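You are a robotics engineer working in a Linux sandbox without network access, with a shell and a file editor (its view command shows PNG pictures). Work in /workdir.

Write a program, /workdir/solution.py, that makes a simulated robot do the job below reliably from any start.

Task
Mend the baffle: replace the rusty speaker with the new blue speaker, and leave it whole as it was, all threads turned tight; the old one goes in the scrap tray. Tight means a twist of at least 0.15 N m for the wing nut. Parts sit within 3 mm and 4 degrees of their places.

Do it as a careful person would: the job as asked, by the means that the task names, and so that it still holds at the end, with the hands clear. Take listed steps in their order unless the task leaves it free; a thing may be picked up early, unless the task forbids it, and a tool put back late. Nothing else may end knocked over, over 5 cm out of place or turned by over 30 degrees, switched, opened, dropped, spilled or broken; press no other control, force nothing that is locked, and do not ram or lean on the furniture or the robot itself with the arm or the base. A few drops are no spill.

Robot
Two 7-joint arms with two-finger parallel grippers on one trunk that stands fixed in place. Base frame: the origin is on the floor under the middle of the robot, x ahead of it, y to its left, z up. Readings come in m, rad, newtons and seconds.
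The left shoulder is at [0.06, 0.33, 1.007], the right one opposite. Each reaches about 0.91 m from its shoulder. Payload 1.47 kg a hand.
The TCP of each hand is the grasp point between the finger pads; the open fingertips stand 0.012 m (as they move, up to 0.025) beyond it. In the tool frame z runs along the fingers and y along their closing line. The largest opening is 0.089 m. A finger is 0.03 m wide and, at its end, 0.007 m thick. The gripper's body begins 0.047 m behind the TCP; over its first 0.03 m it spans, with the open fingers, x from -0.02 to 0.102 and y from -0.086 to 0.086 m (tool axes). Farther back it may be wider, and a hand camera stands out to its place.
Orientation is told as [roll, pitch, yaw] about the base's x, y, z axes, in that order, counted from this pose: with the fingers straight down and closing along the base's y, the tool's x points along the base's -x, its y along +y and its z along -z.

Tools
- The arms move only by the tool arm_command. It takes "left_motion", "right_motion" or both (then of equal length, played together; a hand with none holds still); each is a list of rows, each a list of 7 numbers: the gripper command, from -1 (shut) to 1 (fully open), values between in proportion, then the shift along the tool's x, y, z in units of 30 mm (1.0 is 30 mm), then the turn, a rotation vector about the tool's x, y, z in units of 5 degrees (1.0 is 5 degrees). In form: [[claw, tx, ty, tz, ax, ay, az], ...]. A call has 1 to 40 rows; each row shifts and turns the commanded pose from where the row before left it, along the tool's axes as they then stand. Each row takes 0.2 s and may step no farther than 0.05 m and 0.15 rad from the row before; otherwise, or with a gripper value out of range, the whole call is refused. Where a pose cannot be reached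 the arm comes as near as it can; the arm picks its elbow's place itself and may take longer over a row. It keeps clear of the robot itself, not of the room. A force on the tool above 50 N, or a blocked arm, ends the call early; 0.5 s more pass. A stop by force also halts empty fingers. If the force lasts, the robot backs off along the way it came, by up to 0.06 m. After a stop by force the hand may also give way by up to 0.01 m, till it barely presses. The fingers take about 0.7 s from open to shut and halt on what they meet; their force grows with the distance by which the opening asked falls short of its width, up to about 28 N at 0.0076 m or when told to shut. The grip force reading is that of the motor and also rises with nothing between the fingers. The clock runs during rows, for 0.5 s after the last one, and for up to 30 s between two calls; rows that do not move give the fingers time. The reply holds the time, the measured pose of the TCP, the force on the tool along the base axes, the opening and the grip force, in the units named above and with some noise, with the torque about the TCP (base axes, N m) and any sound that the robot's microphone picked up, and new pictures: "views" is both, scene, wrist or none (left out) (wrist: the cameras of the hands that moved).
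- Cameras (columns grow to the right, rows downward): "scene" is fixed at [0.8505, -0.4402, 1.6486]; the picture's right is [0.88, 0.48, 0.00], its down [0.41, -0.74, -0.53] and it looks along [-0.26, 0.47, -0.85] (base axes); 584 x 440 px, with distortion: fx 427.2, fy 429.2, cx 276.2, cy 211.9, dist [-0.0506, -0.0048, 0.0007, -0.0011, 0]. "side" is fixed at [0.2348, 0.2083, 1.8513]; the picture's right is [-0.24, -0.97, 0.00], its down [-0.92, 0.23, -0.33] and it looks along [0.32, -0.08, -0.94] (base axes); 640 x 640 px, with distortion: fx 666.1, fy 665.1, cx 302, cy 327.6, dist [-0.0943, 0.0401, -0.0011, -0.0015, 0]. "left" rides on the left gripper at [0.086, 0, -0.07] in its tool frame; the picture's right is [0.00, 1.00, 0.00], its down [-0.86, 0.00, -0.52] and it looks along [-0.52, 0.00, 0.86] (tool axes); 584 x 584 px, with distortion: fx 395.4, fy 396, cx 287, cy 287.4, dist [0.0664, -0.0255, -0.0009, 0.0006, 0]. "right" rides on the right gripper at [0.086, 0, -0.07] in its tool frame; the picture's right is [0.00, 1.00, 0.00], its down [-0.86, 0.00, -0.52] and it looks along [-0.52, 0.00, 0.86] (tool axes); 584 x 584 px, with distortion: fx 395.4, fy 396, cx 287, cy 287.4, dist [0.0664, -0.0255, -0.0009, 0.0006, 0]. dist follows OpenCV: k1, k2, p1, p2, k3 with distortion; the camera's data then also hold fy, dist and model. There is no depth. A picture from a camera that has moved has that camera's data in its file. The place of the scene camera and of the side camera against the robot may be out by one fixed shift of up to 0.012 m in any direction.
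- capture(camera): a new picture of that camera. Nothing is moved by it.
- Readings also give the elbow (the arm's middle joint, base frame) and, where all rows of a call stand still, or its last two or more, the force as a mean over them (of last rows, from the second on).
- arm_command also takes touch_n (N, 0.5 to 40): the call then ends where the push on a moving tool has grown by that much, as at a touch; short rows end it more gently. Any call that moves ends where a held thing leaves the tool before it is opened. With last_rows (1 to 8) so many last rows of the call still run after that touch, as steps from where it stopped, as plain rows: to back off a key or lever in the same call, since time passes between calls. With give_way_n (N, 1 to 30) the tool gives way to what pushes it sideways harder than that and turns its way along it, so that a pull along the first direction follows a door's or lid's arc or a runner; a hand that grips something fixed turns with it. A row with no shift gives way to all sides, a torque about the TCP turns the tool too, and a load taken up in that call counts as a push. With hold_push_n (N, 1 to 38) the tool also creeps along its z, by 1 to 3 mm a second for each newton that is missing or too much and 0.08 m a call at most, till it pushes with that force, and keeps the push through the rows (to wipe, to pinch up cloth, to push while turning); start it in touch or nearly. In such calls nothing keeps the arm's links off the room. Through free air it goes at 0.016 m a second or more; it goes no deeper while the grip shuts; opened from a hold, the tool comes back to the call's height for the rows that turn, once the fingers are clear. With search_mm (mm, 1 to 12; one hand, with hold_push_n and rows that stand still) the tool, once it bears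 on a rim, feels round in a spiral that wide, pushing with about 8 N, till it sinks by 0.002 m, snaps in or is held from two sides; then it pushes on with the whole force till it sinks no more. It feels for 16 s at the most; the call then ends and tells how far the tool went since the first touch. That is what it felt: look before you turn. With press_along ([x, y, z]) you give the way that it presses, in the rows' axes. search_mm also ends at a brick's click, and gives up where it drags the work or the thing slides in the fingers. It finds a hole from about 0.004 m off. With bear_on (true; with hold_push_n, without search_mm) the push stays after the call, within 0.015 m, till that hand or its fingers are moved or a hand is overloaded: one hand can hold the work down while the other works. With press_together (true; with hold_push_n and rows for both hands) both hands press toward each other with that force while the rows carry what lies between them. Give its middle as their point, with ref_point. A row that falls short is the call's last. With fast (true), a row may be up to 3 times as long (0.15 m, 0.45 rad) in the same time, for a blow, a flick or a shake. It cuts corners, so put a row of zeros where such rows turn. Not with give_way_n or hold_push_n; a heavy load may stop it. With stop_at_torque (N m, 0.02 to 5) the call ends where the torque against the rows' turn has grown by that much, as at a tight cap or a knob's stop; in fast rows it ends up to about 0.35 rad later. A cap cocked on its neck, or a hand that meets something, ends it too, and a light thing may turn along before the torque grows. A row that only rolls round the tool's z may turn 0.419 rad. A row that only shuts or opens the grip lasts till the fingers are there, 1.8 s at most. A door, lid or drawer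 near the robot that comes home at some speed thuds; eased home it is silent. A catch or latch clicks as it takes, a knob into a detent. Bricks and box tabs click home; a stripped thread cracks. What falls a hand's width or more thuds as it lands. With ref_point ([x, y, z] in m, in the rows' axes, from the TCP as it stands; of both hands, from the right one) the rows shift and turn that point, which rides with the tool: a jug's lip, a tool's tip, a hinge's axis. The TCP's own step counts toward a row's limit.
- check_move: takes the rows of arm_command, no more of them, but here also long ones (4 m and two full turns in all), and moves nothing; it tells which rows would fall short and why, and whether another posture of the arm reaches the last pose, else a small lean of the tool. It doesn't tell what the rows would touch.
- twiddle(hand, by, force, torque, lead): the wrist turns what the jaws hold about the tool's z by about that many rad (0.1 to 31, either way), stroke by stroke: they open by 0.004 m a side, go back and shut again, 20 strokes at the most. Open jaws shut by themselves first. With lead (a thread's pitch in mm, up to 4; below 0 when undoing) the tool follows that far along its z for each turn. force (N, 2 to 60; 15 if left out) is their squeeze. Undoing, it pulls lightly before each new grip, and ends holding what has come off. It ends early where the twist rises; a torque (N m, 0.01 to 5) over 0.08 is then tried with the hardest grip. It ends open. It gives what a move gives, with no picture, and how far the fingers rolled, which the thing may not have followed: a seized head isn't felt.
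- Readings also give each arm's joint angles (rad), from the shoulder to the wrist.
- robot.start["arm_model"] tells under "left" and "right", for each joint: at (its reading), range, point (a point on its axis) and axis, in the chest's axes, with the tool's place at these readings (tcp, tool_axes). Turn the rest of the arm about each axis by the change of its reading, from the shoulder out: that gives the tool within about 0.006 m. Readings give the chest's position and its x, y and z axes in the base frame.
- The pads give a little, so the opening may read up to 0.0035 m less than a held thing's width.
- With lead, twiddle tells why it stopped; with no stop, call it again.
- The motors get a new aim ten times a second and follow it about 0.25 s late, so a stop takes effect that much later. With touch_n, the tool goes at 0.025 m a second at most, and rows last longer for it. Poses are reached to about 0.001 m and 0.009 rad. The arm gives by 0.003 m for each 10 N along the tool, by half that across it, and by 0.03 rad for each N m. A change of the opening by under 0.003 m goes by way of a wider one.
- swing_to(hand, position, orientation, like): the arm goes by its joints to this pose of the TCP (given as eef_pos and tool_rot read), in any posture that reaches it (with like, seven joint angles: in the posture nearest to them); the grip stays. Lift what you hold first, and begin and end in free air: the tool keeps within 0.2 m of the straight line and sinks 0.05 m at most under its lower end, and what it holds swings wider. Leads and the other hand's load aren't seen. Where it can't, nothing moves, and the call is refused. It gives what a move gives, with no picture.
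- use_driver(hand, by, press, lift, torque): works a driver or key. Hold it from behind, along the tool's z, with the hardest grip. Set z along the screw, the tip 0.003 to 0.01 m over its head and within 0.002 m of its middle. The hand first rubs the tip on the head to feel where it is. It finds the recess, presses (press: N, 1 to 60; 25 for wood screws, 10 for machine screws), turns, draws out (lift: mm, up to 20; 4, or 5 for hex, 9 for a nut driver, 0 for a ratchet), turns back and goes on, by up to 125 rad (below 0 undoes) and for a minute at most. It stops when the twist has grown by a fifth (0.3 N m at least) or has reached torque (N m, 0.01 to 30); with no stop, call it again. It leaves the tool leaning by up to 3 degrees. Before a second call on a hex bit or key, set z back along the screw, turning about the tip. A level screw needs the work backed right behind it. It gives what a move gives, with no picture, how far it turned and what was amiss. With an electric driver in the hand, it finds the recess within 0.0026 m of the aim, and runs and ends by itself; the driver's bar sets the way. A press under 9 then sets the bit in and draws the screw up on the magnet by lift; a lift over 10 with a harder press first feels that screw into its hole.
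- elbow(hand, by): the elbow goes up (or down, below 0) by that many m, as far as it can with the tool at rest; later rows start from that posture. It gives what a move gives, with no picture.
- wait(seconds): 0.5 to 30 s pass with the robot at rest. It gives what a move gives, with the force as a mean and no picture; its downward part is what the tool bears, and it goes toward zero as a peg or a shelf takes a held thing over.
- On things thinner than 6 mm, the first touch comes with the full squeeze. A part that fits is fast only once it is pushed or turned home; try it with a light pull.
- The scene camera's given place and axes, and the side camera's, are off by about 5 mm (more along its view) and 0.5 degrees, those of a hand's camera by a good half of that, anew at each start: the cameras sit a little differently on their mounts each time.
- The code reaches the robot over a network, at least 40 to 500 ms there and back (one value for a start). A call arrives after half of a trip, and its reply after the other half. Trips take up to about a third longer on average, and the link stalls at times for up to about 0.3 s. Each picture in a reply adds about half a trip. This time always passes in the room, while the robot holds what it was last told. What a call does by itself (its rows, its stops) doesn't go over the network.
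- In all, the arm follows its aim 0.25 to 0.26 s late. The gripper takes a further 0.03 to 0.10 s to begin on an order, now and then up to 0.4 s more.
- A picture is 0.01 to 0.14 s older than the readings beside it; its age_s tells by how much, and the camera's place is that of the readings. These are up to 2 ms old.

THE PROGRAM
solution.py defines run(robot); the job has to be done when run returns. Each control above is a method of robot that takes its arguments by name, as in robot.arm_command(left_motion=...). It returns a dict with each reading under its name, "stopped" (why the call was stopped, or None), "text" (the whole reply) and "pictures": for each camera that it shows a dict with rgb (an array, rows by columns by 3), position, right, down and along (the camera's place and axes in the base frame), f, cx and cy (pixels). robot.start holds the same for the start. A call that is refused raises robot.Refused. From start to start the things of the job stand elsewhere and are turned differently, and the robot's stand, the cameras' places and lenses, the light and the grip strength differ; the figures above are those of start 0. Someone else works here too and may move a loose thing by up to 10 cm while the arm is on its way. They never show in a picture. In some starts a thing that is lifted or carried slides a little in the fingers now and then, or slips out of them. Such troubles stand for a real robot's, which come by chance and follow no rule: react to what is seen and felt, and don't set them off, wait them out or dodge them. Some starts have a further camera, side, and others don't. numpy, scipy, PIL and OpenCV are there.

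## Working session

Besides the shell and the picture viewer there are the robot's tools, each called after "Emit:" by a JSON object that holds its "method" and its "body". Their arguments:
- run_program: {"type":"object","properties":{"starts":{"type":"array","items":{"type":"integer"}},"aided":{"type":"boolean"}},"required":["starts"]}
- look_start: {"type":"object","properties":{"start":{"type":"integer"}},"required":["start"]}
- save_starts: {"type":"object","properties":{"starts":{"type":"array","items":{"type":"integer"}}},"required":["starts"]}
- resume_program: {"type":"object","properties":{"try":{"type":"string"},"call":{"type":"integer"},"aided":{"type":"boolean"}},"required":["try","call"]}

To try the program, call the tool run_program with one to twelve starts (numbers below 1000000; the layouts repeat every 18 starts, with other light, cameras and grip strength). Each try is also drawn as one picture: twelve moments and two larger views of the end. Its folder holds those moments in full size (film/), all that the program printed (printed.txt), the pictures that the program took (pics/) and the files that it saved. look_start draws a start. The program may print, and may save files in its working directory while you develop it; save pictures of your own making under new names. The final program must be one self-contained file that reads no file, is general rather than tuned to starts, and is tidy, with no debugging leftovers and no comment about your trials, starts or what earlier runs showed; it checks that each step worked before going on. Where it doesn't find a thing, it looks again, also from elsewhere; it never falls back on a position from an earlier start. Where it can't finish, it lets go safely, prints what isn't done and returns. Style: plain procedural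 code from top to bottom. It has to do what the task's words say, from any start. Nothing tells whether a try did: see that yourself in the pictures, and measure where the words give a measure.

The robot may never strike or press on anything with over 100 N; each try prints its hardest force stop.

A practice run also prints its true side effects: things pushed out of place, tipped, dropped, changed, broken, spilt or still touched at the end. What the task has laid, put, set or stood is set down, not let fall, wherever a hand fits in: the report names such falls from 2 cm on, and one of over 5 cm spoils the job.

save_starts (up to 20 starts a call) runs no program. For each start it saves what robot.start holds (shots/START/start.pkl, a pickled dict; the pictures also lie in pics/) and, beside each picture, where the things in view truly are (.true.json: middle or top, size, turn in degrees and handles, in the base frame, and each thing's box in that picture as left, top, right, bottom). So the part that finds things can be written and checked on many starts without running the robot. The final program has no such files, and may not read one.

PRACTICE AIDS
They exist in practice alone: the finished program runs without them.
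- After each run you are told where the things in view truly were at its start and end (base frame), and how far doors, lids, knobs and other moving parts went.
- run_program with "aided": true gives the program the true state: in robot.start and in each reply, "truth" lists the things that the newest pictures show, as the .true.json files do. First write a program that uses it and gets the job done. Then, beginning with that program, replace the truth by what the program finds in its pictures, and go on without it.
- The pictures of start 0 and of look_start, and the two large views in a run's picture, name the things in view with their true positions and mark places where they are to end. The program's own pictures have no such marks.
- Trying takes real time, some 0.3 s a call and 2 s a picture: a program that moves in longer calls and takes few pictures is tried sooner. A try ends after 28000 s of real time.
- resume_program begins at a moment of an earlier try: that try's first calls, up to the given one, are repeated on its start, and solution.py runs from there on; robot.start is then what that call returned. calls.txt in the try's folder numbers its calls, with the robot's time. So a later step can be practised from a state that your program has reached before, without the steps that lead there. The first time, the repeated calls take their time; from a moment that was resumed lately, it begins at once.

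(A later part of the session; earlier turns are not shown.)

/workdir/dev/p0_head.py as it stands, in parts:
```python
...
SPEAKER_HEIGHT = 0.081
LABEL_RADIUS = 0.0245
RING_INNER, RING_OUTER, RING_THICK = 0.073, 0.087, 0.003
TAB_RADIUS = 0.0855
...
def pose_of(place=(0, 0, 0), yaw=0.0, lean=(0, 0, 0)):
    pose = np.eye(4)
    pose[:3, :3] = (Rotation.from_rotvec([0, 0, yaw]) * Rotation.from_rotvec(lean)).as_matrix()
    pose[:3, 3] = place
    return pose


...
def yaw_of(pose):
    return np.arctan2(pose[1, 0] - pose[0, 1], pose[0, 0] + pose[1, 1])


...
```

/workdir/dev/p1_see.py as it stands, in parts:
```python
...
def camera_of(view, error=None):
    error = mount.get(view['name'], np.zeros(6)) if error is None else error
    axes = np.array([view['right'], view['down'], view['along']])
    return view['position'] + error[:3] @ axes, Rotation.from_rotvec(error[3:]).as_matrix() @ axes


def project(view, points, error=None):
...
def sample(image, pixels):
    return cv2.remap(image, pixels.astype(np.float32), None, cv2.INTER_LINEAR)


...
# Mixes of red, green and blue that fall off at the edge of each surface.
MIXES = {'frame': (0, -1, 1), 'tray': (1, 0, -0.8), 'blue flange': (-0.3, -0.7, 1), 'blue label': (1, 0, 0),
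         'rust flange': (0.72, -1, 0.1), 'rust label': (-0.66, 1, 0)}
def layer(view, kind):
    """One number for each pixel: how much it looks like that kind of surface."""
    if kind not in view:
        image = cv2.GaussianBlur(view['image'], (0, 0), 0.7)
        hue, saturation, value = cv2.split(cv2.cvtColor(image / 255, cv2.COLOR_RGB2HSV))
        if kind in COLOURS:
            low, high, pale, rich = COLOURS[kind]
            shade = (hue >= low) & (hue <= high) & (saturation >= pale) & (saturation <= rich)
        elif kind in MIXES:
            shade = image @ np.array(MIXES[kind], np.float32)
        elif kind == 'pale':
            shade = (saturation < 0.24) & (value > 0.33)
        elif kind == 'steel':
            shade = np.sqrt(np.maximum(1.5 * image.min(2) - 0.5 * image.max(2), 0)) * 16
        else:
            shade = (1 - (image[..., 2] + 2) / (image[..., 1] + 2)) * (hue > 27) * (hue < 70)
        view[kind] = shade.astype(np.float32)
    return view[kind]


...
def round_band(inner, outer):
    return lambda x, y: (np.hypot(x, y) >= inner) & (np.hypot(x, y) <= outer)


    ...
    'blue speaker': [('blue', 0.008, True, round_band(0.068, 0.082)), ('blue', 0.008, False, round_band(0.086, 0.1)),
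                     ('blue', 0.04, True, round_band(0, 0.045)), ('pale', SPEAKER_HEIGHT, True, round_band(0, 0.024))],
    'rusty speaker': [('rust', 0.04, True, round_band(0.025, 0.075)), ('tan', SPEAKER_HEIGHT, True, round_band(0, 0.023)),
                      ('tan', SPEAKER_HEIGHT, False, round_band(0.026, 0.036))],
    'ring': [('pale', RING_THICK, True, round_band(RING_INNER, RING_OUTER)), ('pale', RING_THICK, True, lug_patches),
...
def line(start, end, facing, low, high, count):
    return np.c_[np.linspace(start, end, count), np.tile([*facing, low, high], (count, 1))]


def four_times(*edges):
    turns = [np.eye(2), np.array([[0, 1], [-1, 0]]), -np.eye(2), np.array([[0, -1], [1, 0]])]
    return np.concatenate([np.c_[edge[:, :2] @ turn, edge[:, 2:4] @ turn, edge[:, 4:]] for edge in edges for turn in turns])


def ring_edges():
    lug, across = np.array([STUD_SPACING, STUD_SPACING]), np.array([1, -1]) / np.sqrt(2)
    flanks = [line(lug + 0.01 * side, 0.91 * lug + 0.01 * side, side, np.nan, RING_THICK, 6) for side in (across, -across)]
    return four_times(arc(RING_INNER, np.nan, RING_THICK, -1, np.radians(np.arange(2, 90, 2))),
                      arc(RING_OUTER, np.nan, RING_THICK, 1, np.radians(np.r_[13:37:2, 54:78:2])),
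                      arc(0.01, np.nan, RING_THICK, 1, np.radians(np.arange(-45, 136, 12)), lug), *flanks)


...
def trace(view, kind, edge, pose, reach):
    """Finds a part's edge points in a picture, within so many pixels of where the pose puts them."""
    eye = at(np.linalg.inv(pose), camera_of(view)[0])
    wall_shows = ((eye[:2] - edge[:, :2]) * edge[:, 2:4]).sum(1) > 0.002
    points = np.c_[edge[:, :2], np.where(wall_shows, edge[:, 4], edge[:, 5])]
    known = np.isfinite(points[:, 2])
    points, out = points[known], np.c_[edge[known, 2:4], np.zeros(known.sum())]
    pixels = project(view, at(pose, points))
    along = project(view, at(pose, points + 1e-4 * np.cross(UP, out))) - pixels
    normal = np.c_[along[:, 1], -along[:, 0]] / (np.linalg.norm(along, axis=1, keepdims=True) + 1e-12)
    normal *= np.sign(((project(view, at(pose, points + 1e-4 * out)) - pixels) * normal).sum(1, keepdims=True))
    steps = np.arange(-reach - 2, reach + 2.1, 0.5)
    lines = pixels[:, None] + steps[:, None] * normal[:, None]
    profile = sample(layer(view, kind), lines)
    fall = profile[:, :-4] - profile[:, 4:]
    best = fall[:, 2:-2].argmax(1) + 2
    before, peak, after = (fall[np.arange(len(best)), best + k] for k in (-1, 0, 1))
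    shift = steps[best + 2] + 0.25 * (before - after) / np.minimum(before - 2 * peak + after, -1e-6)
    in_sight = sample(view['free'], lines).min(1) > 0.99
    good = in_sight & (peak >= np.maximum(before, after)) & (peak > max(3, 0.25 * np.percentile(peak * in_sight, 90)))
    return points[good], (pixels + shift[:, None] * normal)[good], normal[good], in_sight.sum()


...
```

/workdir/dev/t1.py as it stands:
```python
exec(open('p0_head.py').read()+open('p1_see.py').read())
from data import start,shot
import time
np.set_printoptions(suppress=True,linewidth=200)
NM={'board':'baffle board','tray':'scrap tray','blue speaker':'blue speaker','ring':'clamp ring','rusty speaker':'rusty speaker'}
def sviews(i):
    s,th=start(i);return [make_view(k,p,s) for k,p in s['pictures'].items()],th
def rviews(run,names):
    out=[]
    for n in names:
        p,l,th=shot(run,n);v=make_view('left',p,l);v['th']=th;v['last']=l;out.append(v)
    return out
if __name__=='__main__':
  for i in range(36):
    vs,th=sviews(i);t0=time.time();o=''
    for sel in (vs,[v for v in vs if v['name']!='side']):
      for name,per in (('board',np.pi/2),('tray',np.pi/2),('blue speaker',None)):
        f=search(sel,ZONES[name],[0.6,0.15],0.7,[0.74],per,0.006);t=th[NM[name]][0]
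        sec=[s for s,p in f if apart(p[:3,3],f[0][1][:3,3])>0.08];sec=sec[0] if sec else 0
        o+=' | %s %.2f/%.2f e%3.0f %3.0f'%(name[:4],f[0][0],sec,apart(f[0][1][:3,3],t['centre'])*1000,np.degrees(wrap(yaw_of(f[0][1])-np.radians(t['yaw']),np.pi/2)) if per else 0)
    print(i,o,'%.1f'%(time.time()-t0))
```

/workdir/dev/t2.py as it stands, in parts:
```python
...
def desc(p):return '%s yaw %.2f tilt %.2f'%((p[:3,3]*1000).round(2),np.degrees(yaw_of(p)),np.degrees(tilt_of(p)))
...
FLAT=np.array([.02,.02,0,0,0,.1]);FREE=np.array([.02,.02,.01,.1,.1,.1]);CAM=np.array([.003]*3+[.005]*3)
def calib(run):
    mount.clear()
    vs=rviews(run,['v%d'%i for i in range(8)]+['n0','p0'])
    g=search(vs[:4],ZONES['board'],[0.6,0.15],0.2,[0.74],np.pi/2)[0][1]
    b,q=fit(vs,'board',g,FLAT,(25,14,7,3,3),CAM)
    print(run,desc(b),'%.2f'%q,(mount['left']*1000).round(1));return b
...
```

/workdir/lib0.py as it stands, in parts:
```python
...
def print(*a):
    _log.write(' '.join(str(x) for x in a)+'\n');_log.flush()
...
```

```bash
cd /workdir/dev && cat > t3.py <<'EOF'
from t2 import *
ims=[]
for run in ('007_start0','007_start9','007_start10'):
    b=calib(run)
    vs=rviews(run,['z0','z1','z2','z3']);t=vs[0]['th']['blue speaker'][0]
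    ws=rviews(run,['x0','x1','x2','x3']);u=ws[0]['th']['rusty speaker'][0]
    for vv,tt,z,col in ((vs,t,0.74,'blue'),(ws,u,0.764,'rust')):
        g=pose_of([*tt['centre'][:2],z])
        for kind,rr,lo in ((col+' label',np.arange(0.0215,0.0236,0.0005),None),(col+' flange',np.arange(0.0815,0.0836,0.0005),0)):
            o=kind
            for r in rr:
                EDGES['x']=[(kind,arc(r,0.081,0.081) if lo is None else arc(r,0,0.008))]
                p,q=fit(vv,'x',g,np.array([.01,.01,0.01,0,0,0]));o+=' | r%.1f z%.1f q%.2f'%(r*1000,(p[2,3]-z)*1000,q)
            print(o,(p[:2,3]*1000).round(1))
        for k in (' label',' flange'):
            L=layer(vv[1],col+k);ims.append(np.clip((L-np.percentile(L,1))/(np.percentile(L,99.9)-np.percentile(L,1))*255,0,255).astype(np.uint8)[:420,80:500])
    vs=rviews(run,['w0','w1','w2','w3']);g=pose_of([*vs[0]['th']['clamp ring'][0]['centre'][:2],0.772],yaw_of(b))
    g,q=fit(vs,'ring',g,FREE);print('ring',desc(g),q)
    for nm,vv,g in (('w',vs,g),('r5',rviews(run,['r5']),None)):
      if g is None:
        t=vv[0]['th']['clamp ring'][0];g,q=fit(vv,'ring',pose_of([*t['centre'][:2],0.74],np.radians(t['yaw'])),FLAT)
      E=[]
      for v in vv:
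        P,uv,n,_=trace(v,'steel',ring_edges(),g,3);d=((uv-project(v,at(g,P)))*n).sum(1)*np.linalg.norm(at(g,P)-v['position'],axis=1)/395*1000
        E.append(np.c_[np.hypot(P[:,0],P[:,1]),d])
      E=np.concatenate(E);print(nm,'inner',np.median(E[E[:,0]<0.075,1]).round(2),'outer',np.median(E[abs(E[:,0]-0.087)<1e-4,1]).round(2),'lug',np.median(E[E[:,0]>0.088,1]).round(2))
cv2.imwrite('/tmp/m1.png',np.vstack([np.hstack(ims[k:k+4]) for k in (0,4,8)]))
EOF
python3 t3.py
```

```text
007_start0 [621.28 197.24 740.  ] yaw -12.69 tilt 0.00 0.99 [-1.  -0.6 -2.2 -0.2 -6.2  2.3]
blue label | r21.5 z0.9 q0.55 | r22.0 z0.3 q0.92 | r22.5 z0.1 q0.73 | r23.0 z-0.8 q0.44 | r23.5 z-2.1 q0.36 [644.9 506.9]
blue flange | r81.5 z1.8 q0.70 | r82.0 z0.9 q0.92 | r82.5 z-0.0 q0.90 | r83.0 z-1.1 q0.69 | r83.5 z-2.1 q0.56 [644.2 507.4]
rust label | r21.5 z1.0 q0.72 | r22.0 z0.4 q1.00 | r22.5 z-0.2 q0.66 | r23.0 z-1.1 q0.40 | r23.5 z-2.0 q0.35 [620.  197.8]
rust flange | r81.5 z1.6 q0.49 | r82.0 z0.8 q0.58 | r82.5 z0.1 q0.72 | r83.0 z-0.7 q0.88 | r83.5 z-1.5 q0.79 [620.3 197.6]
ring [621.13 197.46 771.99] yaw -12.69 tilt 0.28 0.7851941747572816
w inner 0.75 outer -0.32 lug 0.08
r5 inner 0.14 outer -0.19 lug 0.01
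007_start9 [625.05 154.35 740.  ] yaw -1.83 tilt 0.00 0.97 [ 4.   1.  -2.6  3.8 -0.7 -2.4]
blue label | r21.5 z1.1 q0.49 | r22.0 z0.1 q0.97 | r22.5 z-0.3 q1.00 | r23.0 z-1.3 q0.53 | r23.5 z-2.3 q0.39 [700.6 421.6]
blue flange | r81.5 z2.0 q0.57 | r82.0 z1.1 q0.91 | r82.5 z0.3 q0.99 | r83.0 z-0.7 q0.80 | r83.5 z-1.6 q0.67 [700.5 421.4]
rust label | r21.5 z0.8 q0.62 | r22.0 z0.1 q1.00 | r22.5 z-0.4 q0.64 | r23.0 z-1.3 q0.41 | r23.5 z-0.1 q0.37 [626.3 153.7]
rust flange | r81.5 z1.5 q0.53 | r82.0 z0.7 q0.64 | r82.5 z0.0 q0.82 | r83.0 z-0.8 q0.89 | r83.5 z-1.7 q0.79 [625.  154.3]
ring [624.9  154.45 771.63] yaw -1.85 tilt 0.11 0.8547979797979798
w inner 0.65 outer -0.17 lug 0.17
r5 inner 0.11 outer 0.09 lug 0.2
007_start10 [512.31 144.41 740.  ] yaw -6.33 tilt 0.00 0.98 [ 0.1 -4.5  4.4  4.2  6.3 -2. ]
blue label | r21.5 z1.1 q0.51 | r22.0 z0.2 q0.96 | r22.5 z-0.1 q0.91 | r23.0 z-1.0 q0.47 | r23.5 z-2.1 q0.39 [553.9 472.1]
blue flange | r81.5 z1.8 q0.66 | r82.0 z1.1 q0.93 | r82.5 z0.2 q0.91 | r83.0 z-0.8 q0.76 | r83.5 z-1.7 q0.61 [553.6 472.1]
rust label | r21.5 z0.9 q0.61 | r22.0 z0.4 q1.00 | r22.5 z-0.2 q0.60 | r23.0 z-1.1 q0.42 | r23.5 z-1.9 q0.37 [511.7 144.2]
rust flange | r81.5 z1.8 q0.51 | r82.0 z1.0 q0.58 | r82.5 z0.3 q0.73 | r83.0 z-0.5 q0.90 | r83.5 z-1.3 q0.82 [512.2 144.1]
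ring [512.6  144.27 772.01] yaw -6.23 tilt 0.05 0.8111533586818758
w inner 0.7 outer -0.23 lug 0.17
r5 inner 0.26 outer -0.22 lug -0.05
```

View /tmp/m1.png

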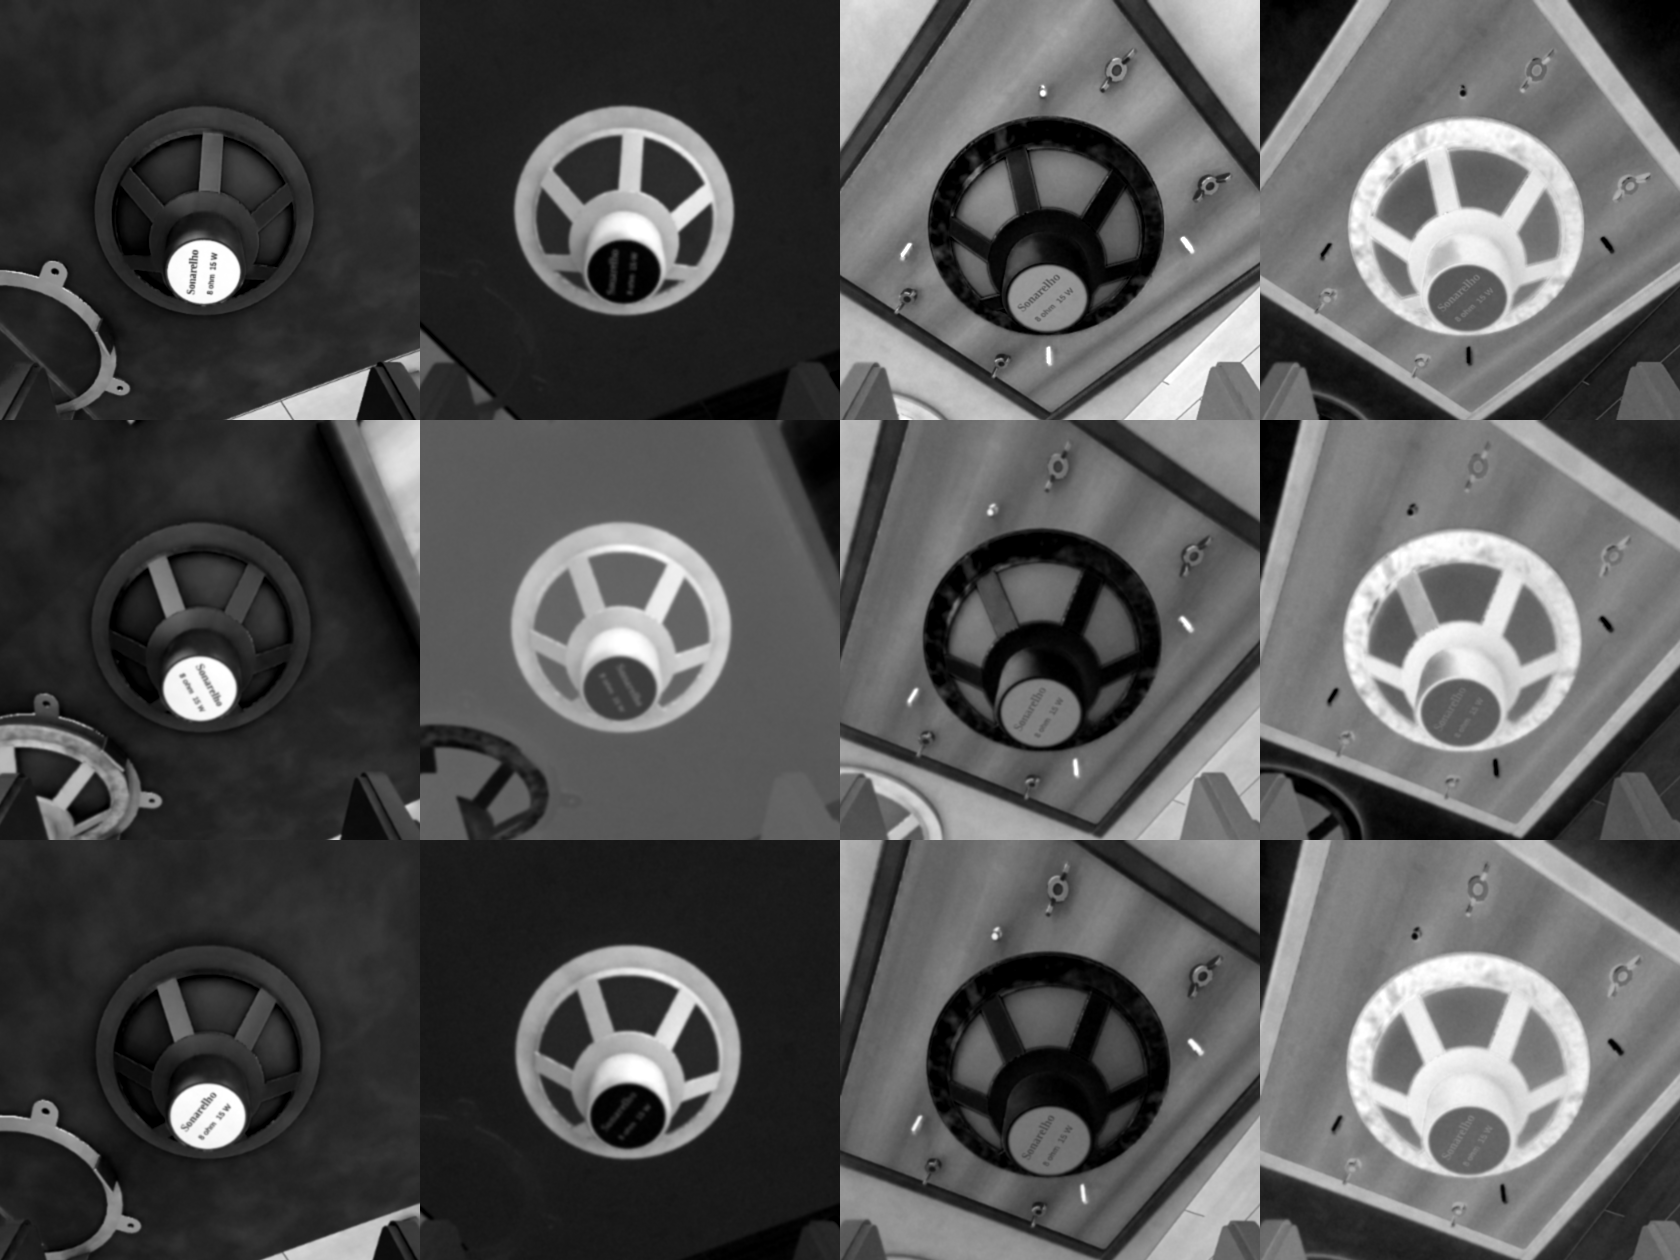

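```bash
cd /workdir/dev && python3 - <<'EOF'
s=open('p0_head.py').read()
s=s.replace("LABEL_RADIUS = 0.0245","LABEL_RADIUS = 0.0221").replace("0.073, 0.087, 0.003","0.073, 0.0868, 0.003")
open('p0_head.py','w').write(s)
s=open('p1_see.py').read()
s=s.replace("np.sqrt(np.maximum(1.5 * image.min(2) - 0.5 * image.max(2), 0)) * 16","1.5 * image.min(2) - 0.5 * image.max(2)")
s=s.replace("0.25 * np.percentile(peak","0.15 * np.percentile(peak").replace("'blue label': (1, 0, 0)","'blue label': (1, 0.3, -0.8)")
s=s.replace("('pale', SPEAKER_HEIGHT, True, round_band(0, 0.024))]","('pale', SPEAKER_HEIGHT, True, round_band(0, LABEL_RADIUS)),\n                     ('pale', SPEAKER_HEIGHT, False, round_band(0.023, 0.032))]")
s=s.replace("('tan', SPEAKER_HEIGHT, True, round_band(0, 0.023))","('tan', SPEAKER_HEIGHT, True, round_band(0, LABEL_RADIUS))").replace("round_band(0.026, 0.036)","round_band(0.023, 0.032)")
open('p1_see.py','w').write(s)
EOF
python3 t3.py | grep inner; python3 t2.py | cut -c1-170
```

```text
w inner 0.58 outer nan lug -0.02
r5 inner 0.1 outer nan lug -0.06
w inner 0.39 outer nan lug 0.01
r5 inner 0.11 outer nan lug 0.09
w inner 0.56 outer nan lug 0.03
r5 inner 0.22 outer nan lug -0.16
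007_start0 [621.28 197.24 740.  ] yaw -12.69 tilt 0.00 0.99 [-1.  -0.6 -2.2 -0.2 -6.2  2.3]
   v1 rusty 0.35 [621. 197. 764.] [622.92 194.58 765.04] yaw 0.49 tilt 1.89 q 0.55 | [0.621, 0.197, 0.804] -103.0 0 [0.764, 0.845] 0.4s
   v1 ring 0.41 [621. 197. 764.] [620.85 197.46 771.2 ] yaw -12.72 tilt 0.22 q 0.85 | [0.621, 0.197, 0.783] -103.0 0 [0.772, 0.794] 2.7s
   v2 rusty 0.35 [617. 193. 756.] [623.11 198.77 764.89] yaw -2.11 tilt 1.61 q 0.53 | [0.621, 0.197, 0.804] -103.0 0 [0.764, 0.845] 0.3s
   v2 ring 0.42 [621. 193. 756.] [620.87 196.79 771.27] yaw -12.72 tilt 0.24 q 0.86 | [0.621, 0.197, 0.783] -103.0 0 [0.772, 0.794] 2.2s
   v6 rusty 0.25 [617. 193. 756.] [623.5  198.65 765.18] yaw -0.30 tilt 1.49 q 0.51 | [0.621, 0.197, 0.804] -103.0 0 [0.764, 0.845] 0.3s
   v6 ring 0.26 [621. 193. 764.] [620.89 197.04 771.48] yaw -12.78 tilt 0.19 q 0.70 | [0.621, 0.197, 0.783] -103.0 0 [0.772, 0.794] 2.2s
   w0 rusty 0.35 [625. 201. 756.] [618.87 197.51 764.98] yaw -0.77 tilt 1.52 q 0.53 | [0.621, 0.197, 0.805] -103.0 0 [0.764, 0.845] 0.3s
   w0 ring 0.70 [621. 197. 772.] [621.8  198.16 771.45] yaw -12.53 tilt 0.11 q 0.98 | [0.621, 0.197, 0.783] -103.0 0 [0.772, 0.794] 2.4s
   x0 rusty 0.46 [624. 201. 756.] [621.03 198.08 762.18] yaw 5.15 tilt 0.45 q 0.59 | [0.62, 0.197, 0.805] -103.0 0 [0.764, 0.845] 0.4s
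   x3 rusty 0.45 [624. 189. 748.] [620.31 197.21 762.52] yaw -9.61 tilt 0.38 q 0.68 | [0.62, 0.197, 0.805] -103.0 0 [0.764, 0.845] 0.3s
   y0 rusty 0.38 [624. 202. 756.] [614.04 198.19 766.52] yaw -3.78 tilt 2.80 q 0.83 | [0.616, 0.198, 0.808] -106.0 3 [0.763, 0.854] 0.4s
   y2 rusty 0.51 [616. 198. 764.] [613.51 197.96 767.73] yaw -0.01 tilt 2.48 q 0.97 | [0.616, 0.198, 0.808] -106.0 3 [0.763, 0.854] 0.4s
   s0 rusty 0.00 [617. 197. 769.] [612.92 197.6  767.45] yaw -105.50 tilt 2.51 q 0.99 | [0.616, 0.198, 0.808] -106.0 3 [0.763, 0.854] 0.1s
   z0 blue  0.53 [645. 507. 740.] [644.38 507.28 739.55] yaw 0.00 tilt 0.04 q 1.00 | [0.645, 0.507, 0.78] -34.0 0 [0.74, 0.821] 0.5s
   z1 blue  0.54 [645. 507. 740.] [644.12 507.47 739.97] yaw -0.00 tilt 0.15 q 1.00 | [0.645, 0.507, 0.78] -34.0 0 [0.74, 0.821] 0.5s
   z2 blue  0.51 [645. 507. 740.] [644.23 507.25 739.56] yaw -0.00 tilt 0.13 q 1.00 | [0.645, 0.507, 0.78] -34.0 0 [0.74, 0.821] 0.5s
   z3 blue  0.46 [645. 507. 740.] [644.55 506.29 740.16] yaw 0.17 tilt 0.03 q 1.00 | [0.645, 0.507, 0.78] -34.0 0 [0.74, 0.821] 0.6s
   r0 ring 0.00 [622. 196. 773.] [621.29 198.41 770.48] yaw -102.57 tilt 0.61 q 0.89 | [0.621, 0.197, 0.783] -103.0 0 [0.772, 0.794] 0.1s
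   r1 ring 0.00 [621. 196. 773.] [620.76 198.22 771.69] yaw -102.68 tilt 0.41 q 1.00 | [0.62, 0.197, 0.783] -103.0 0 [0.772, 0.794] 0.1s
   r2 ring 0.00 [621. 197. 787.] [619.74 198.77 786.93] yaw -102.73 tilt 2.39 q 1.00 | [0.62, 0.198, 0.797] -103.0 3 [0.781, 0.813] 0.1s
   r3 ring 0.00 [622. 198. 865.] [620.66 200.04 864.89] yaw -102.60 tilt 1.60 q 0.98 | [0.621, 0.199, 0.875] -103.0 2 [0.861, 0.888] 0.1s
   r4 ring 0.00 [617. 716. 758.] [616.38 718.09 758.49] yaw -102.74 tilt 0.60 q 1.00 | [0.616, 0.717, 0.768] -103.0 1 [0.755, 0.781] 0.2s
   r5 ring 0.64 [616. 718. 740.] [615.92 718.67 739.84] yaw -12.73 tilt 0.13 q 1.00 | [0.616, 0.718, 0.751] -103.0 0 [0.74, 0.762] 2.7s
007_start9 [625.05 154.35 740.  ] yaw -1.83 tilt 0.00 0.97 [ 4.   1.  -2.6  3.8 -0.7 -2.4]
   v1 rusty 0.37 [622. 158. 756.] [626.77 152.66 763.86] yaw 0.24 tilt 1.58 q 0.52 | [0.626, 0.154, 0.804] -92.0 0 [0.764, 0.845] 0.4s
   v1 ring 0.40 [626. 158. 756.] [624.96 154.8  771.08] yaw -1.81 tilt 0.19 q 0.84 | [0.626, 0.154, 0.783] -92.0 0 [0.772, 0.794] 2.6s
   v2 rusty 0.37 [626. 154. 764.] [638.14 161.94 777.83] yaw 1.37 tilt 4.76 q 0.29 | [0.626, 0.154, 0.804] -92.0 0 [0.764, 0.845] 0.4s
   v2 ring 0.40 [622. 150. 756.] [624.65 154.32 771.28] yaw -1.76 tilt 0.15 q 0.83 | [0.626, 0.154, 0.783] -92.0 0 [0.772, 0.794] 2.7s
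   v6 rusty 0.30 [614. 150. 748.] [609.61 147.01 739.28] yaw -1.94 tilt 0.77 q 0.46 | [0.626, 0.154, 0.804] -92.0 0 [0.764, 0.845] 0.4s
   v6 ring 0.27 [618. 150. 764.] [624.59 154.17 771.3 ] yaw 41.00 tilt 0.11 q 0.57 | [0.626, 0.154, 0.783] -92.0 0 [0.772, 0.794] 2.4s
   w0 rusty 0.36 [634. 158. 748.] [643.1  159.95 764.61] yaw 0.37 tilt 2.61 q 0.13 | [0.626, 0.154, 0.805] -92.0 0 [0.764, 0.845] 0.4s
   w0 ring 0.77 [626. 154. 764.] [625.21 154.46 771.  ] yaw -1.84 tilt 0.14 q 0.98 | [0.626, 0.154, 0.783] -92.0 0 [0.772, 0.794] 2.3s
   x0 rusty 0.46 [634. 158. 748.] [626.09 154.87 761.11] yaw 6.01 tilt 0.31 q 0.56 | [0.626, 0.154, 0.805] -92.0 0 [0.764, 0.845] 0.3s
   x3 rusty 0.51 [626. 150. 756.] [625.13 153.9  762.72] yaw 4.58 tilt 0.23 q 0.82 | [0.626, 0.154, 0.805] -92.0 0 [0.764, 0.845] 0.3s
   s0 rusty 0.00 [626. 153. 856.] [624.31 153.76 855.45] yaw -88.19 tilt 0.07 q 0.86 | [0.625, 0.154, 0.896] -92.0 0 [0.856, 0.937] 0.1s
   z0 blue  0.46 [701. 422. 740.] [700.24 420.7  742.  ] yaw 3.39 tilt 0.24 q 0.98 | [0.701, 0.422, 0.78] 168.0 0 [0.74, 0.821] 0.5s
   z1 blue  0.51 [701. 422. 740.] [700.49 421.53 740.41] yaw -1.69 tilt 0.23 q 1.00 | [0.701, 0.422, 0.78] 168.0 0 [0.74, 0.821] 0.5s
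   z2 blue  0.46 [701. 422. 740.] [700.62 421.53 740.43] yaw 0.09 tilt 0.19 q 0.96 | [0.701, 0.422, 0.78] 168.0 0 [0.74, 0.821] 0.4s
   z3 blue  0.32 [701. 422. 740.] [700.16 421.74 741.1 ] yaw 2.32 tilt 0.24 q 0.98 | [0.701, 0.422, 0.78] 168.0 0 [0.74, 0.821] 0.5s
   r0 ring 0.00 [627. 153. 773.] [624.62 153.89 772.14] yaw -91.87 tilt 0.53 q 0.93 | [0.626, 0.154, 0.783] -92.0 0 [0.772, 0.794] 0.1s
   r1 ring 0.00 [627. 153. 773.] [625.03 154.05 772.03] yaw -91.85 tilt 0.37 q 1.00 | [0.626, 0.154, 0.783] -92.0 0 [0.772, 0.794] 0.1s
   r2 ring 0.00 [626. 154. 794.] [624.9  154.73 793.38] yaw -91.82 tilt 0.78 q 1.00 | [0.625, 0.155, 0.804] -92.0 1 [0.792, 0.817] 0.1s
   r3 ring 0.00 [627. 153. 869.] [624.97 154.52 868.39] yaw -91.99 tilt 1.23 q 1.00 | [0.626, 0.154, 0.879] -92.0 1 [0.866, 0.892] 0.1s
   r4 ring 0.00 [669. 631. 759.] [667.93 631.71 759.55] yaw -92.04 tilt 0.84 q 1.00 | [0.668, 0.632, 0.769] -92.0 1 [0.757, 0.782] 0.1s
   r5 ring 0.79 [669. 632. 740.] [668.13 631.75 740.35] yaw -1.98 tilt 0.09 q 0.99 | [0.669, 0.632, 0.751] -92.0 0 [0.74, 0.762] 2.3s
007_start10 [512.31 144.41 740.  ] yaw -6.33 tilt 0.00 0.98 [ 0.1 -4.5  4.4  4.2  6.3 -2. ]
   v1 rusty 0.33 [509. 152. 748.] [505.95 159.67 732.4 ] yaw 0.22 tilt 0.26 q 0.50 | [0.513, 0.144, 0.804] -96.0 0 [0.764, 0.845] 0.3s
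   v1 ring 0.42 [513. 148. 756.] [512.27 144.61 771.43] yaw -6.31 tilt 0.30 q 0.84 | [0.513, 0.144, 0.783] -96.0 0 [0.772, 0.794] 2.6s
   v2 rusty 0.33 [501. 140. 748.] [524.9  150.54 796.88] yaw 4.31 tilt 4.91 q 0.15 | [0.513, 0.144, 0.804] -96.0 0 [0.764, 0.845] 0.3s
   v2 ring 0.43 [513. 144. 764.] [511.93 144.27 771.94] yaw -6.39 tilt 0.38 q 0.86 | [0.513, 0.144, 0.783] -96.0 0 [0.772, 0.794] 2.3s
   v6 rusty 0.27 [501. 140. 748.] [513.24 145.01 764.51] yaw -0.63 tilt 0.58 q 0.53 | [0.513, 0.144, 0.804] -96.0 0 [0.764, 0.845] 0.3s
   v6 ring 0.29 [513. 144. 772.] [511.97 144.36 771.66] yaw -6.37 tilt 0.25 q 0.76 | [0.513, 0.144, 0.783] -96.0 0 [0.772, 0.794] 2.2s
   w0 rusty 0.34 [513. 144. 764.] [523.61 147.98 774.24] yaw 0.30 tilt 8.82 q 0.14 | [0.513, 0.144, 0.805] -96.0 0 [0.764, 0.845] 0.3s
   w0 ring 0.83 [513. 144. 772.] [512.91 144.42 771.75] yaw -6.19 tilt 0.16 q 0.98 | [0.513, 0.144, 0.783] -96.0 0 [0.772, 0.794] 2.2s
   x0 rusty 0.42 [516. 144. 756.] [512.9  144.4  761.88] yaw 5.33 tilt 0.35 q 0.55 | [0.512, 0.144, 0.805] -96.0 0 [0.764, 0.845] 0.3s
   x3 rusty 0.42 [512. 140. 756.] [512.06 144.02 763.83] yaw 8.76 tilt 0.30 q 0.86 | [0.512, 0.144, 0.805] -96.0 0 [0.764, 0.845] 0.4s
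   s0 rusty 0.00 [512. 142. 856.] [510.84 144.08 854.45] yaw -95.56 tilt 0.17 q 0.84 | [0.511, 0.143, 0.895] -96.0 0 [0.854, 0.935] 0.1s
   s1 rusty 0.00 [ 540. -181.  804.] [ 538.92 -179.72  804.19] yaw -120.65 tilt 0.52 q 0.89 | [0.539, -0.18, 0.844] -121.0 0 [0.803, 0.886] 0.1s
   s1 tray 0.00 [ 541. -195.  741.] [ 539.49 -193.19  741.  ] yaw -74.50 tilt 0.00 q 0.48 | [0.54, -0.194, 0.755] -74.0 0 [0.74, 0.77] 0.1s
   s2 rusty 0.49 [ 540. -179.  748.] [ 539.55 -178.56  744.25] yaw -0.00 tilt 0.12 q 1.00 | [0.54, -0.179, 0.784] -121.0 0 [0.744, 0.825] 0.4s
   s2 tray 0.50 [ 536. -190.  748.] [ 537.6  -192.35  748.  ] yaw 15.49 tilt 0.00 q 0.37 | [0.54, -0.194, 0.755] -74.0 0 [0.74, 0.77] 1.4s
   z0 blue  0.54 [554. 472. 740.] [553.81 472.39 740.  ] yaw 0.00 tilt 0.14 q 0.96 | [0.554, 0.472, 0.78] -66.0 0 [0.74, 0.821] 0.4s
   z1 blue  0.55 [554. 472. 740.] [553.64 472.32 739.97] yaw 0.04 tilt 0.10 q 1.00 | [0.554, 0.472, 0.78] -66.0 0 [0.74, 0.821] 0.4s
   z2 blue  0.55 [554. 472. 740.] [553.58 472.31 740.23] yaw 0.12 tilt 0.03 q 0.97 | [0.554, 0.472, 0.78] -66.0 0 [0.74, 0.821] 0.5s
   z3 blue  0.51 [554. 472. 740.] [553.79 471.53 740.01] yaw 0.41 tilt 0.10 q 0.99 | [0.554, 0.472, 0.78] -66.0 0 [0.74, 0.821] 0.4s
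   r0 ring 0.00 [514. 143. 773.] [512.87 144.26 771.96] yaw -96.31 tilt 0.41 q 0.93 | [0.513, 0.144, 0.783] -96.0 0 [0.772, 0.794] 0.1s
   r1 ring 0.00 [512. 143. 773.] [511.76 144.53 772.42] yaw -96.20 tilt 0.16 q 0.98 | [0.511, 0.144, 0.783] -96.0 0 [0.772, 0.794] 0.1s
   r2 ring 0.00 [513. 143. 795.] [512.13 144.71 795.19] yaw -95.92 tilt 1.29 q 1.00 | [0.512, 0.144, 0.805] -96.0 1 [0.793, 0.818] 0.1s
   r3 ring 0.00 [513. 141. 869.] [512.25 142.58 870.04] yaw -96.12 tilt 0.65 q 1.00 | [0.512, 0.142, 0.879] -96.0 1 [0.867, 0.892] 0.1s
   r4 ring 0.00 [523. 680. 762.] [522.02 680.85 762.68] yaw -96.29 tilt 0.27 q 1.00 | [0.522, 0.681, 0.772] -96.0 1 [0.76, 0.785] 0.1s
   r5 ring 0.74 [523. 681. 740.] [522.61 681.69 739.58] yaw -6.14 tilt 0.21 q 1.00 | [0.523, 0.681, 0.751] -96.0 0 [0.74, 0.762] 2.1s
numpy/_core/fromnumeric.py:3860: RuntimeWarning: Mean of empty slice.
  return _methods._mean(a, axis=axis, dtype=dtype,
numpy/_core/_methods.py:144: RuntimeWarning: invalid value encountered in scalar divide
  ret = ret.dtype.type(ret / rcount)
```

```bash
cd /workdir/dev && cat > t4.py <<'EOF'
from t2 import *
run='007_start0';b=calib(run);ims=[]
for n in ('y5','y4','y6','y7','r0','r1','r2','p0','p1','p2','p3','n1'):
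    v=rviews(run,[n])[0]
    for t in v['th'].get('wing nut',[]):
        c=np.array([*t['centre'][:2],t['foot_top_z'][0]]);P=pose_of(c,np.radians(t['yaw']))
        e=at(np.linalg.inv(P),camera_of(v)[0]);side=abs(e[1])/np.linalg.norm(e)
        u=project(v,c)
        if side>0.6 and (u>30).all() and (u<550).all() and np.linalg.norm(e)<0.22:
            X,Z=np.meshgrid(np.arange(-0.016,0.0161,0.0001),np.arange(0.02,-0.008,-0.0001))
            im=sample(v['rgb'],project(v,at(P,np.stack([X,0*X,Z],-1))));im[::20,::3]=(0,255,255);im[::3,::20]=(0,255,255);ims.append(im);print(n,e.round(3),t['yaw'])
ims=ims[:10]+[0*ims[0]]*(10-len(ims))
cv2.imwrite('/tmp/m1.png',np.vstack([np.hstack(ims[:5]),np.hstack(ims[5:])])[...,::-1])
run='007_start10';b=calib(run);vs=rviews(run,['s1','s2']);g=pose_of([.54,-.194,.74],np.radians(-74))
for h in (0.107,0.108,0.109,0.11,0.111):
  for z in (0.028,0.03):
    EDGES['x']=[('tray', four_times(line([h, -0.09], [h, 0.09], [1, 0], np.nan, z, 30)))]
    p,q=fit(vs,'x',g,FLAT);print(h,z,desc(p),q)
EOF
python3 t4.py
```

```text
007_start0 [621.28 197.24 740.  ] yaw -12.69 tilt 0.00 0.99 [-1.  -0.6 -2.2 -0.2 -6.2  2.3]
y5 [-0.029  0.127  0.162] -109.0
y4 [-0.02  -0.124  0.161] -100.0
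y6 [-0.037 -0.127  0.164] 83.0
y7 [-0.02   0.125  0.161] 77.0
007_start10 [512.31 144.41 740.  ] yaw -6.33 tilt 0.00 0.98 [ 0.1 -4.5  4.4  4.2  6.3 -2. ]
0.107 0.028 [ 542.72 -191.91  740.  ] yaw -71.66 tilt 0.00 0.10828025477707007
0.107 0.03 [ 542.34 -192.7   740.  ] yaw -72.46 tilt 0.00 0.12179487179487179
0.108 0.028 [ 542.96 -194.85  740.  ] yaw -74.50 tilt 0.00 0.38064516129032255
0.108 0.03 [ 542.09 -194.56  740.  ] yaw -74.44 tilt 0.00 0.38064516129032255
0.109 0.028 [ 541.72 -194.12  740.  ] yaw -74.47 tilt 0.00 0.3870967741935484
0.109 0.03 [ 540.71 -193.87  740.  ] yaw -74.48 tilt 0.00 0.32051282051282054
0.11 0.028 [ 540.37 -193.41  740.  ] yaw -74.48 tilt 0.00 0.3870967741935484
0.11 0.03 [ 540.12 -193.1   740.  ] yaw -74.45 tilt 0.00 0.6987179487179487
0.111 0.028 [ 539.49 -192.71  740.  ] yaw -74.47 tilt 0.00 0.8064516129032258
0.111 0.03 [ 538.99 -194.69  740.  ] yaw -74.53 tilt 0.00 0.4768211920529801
```

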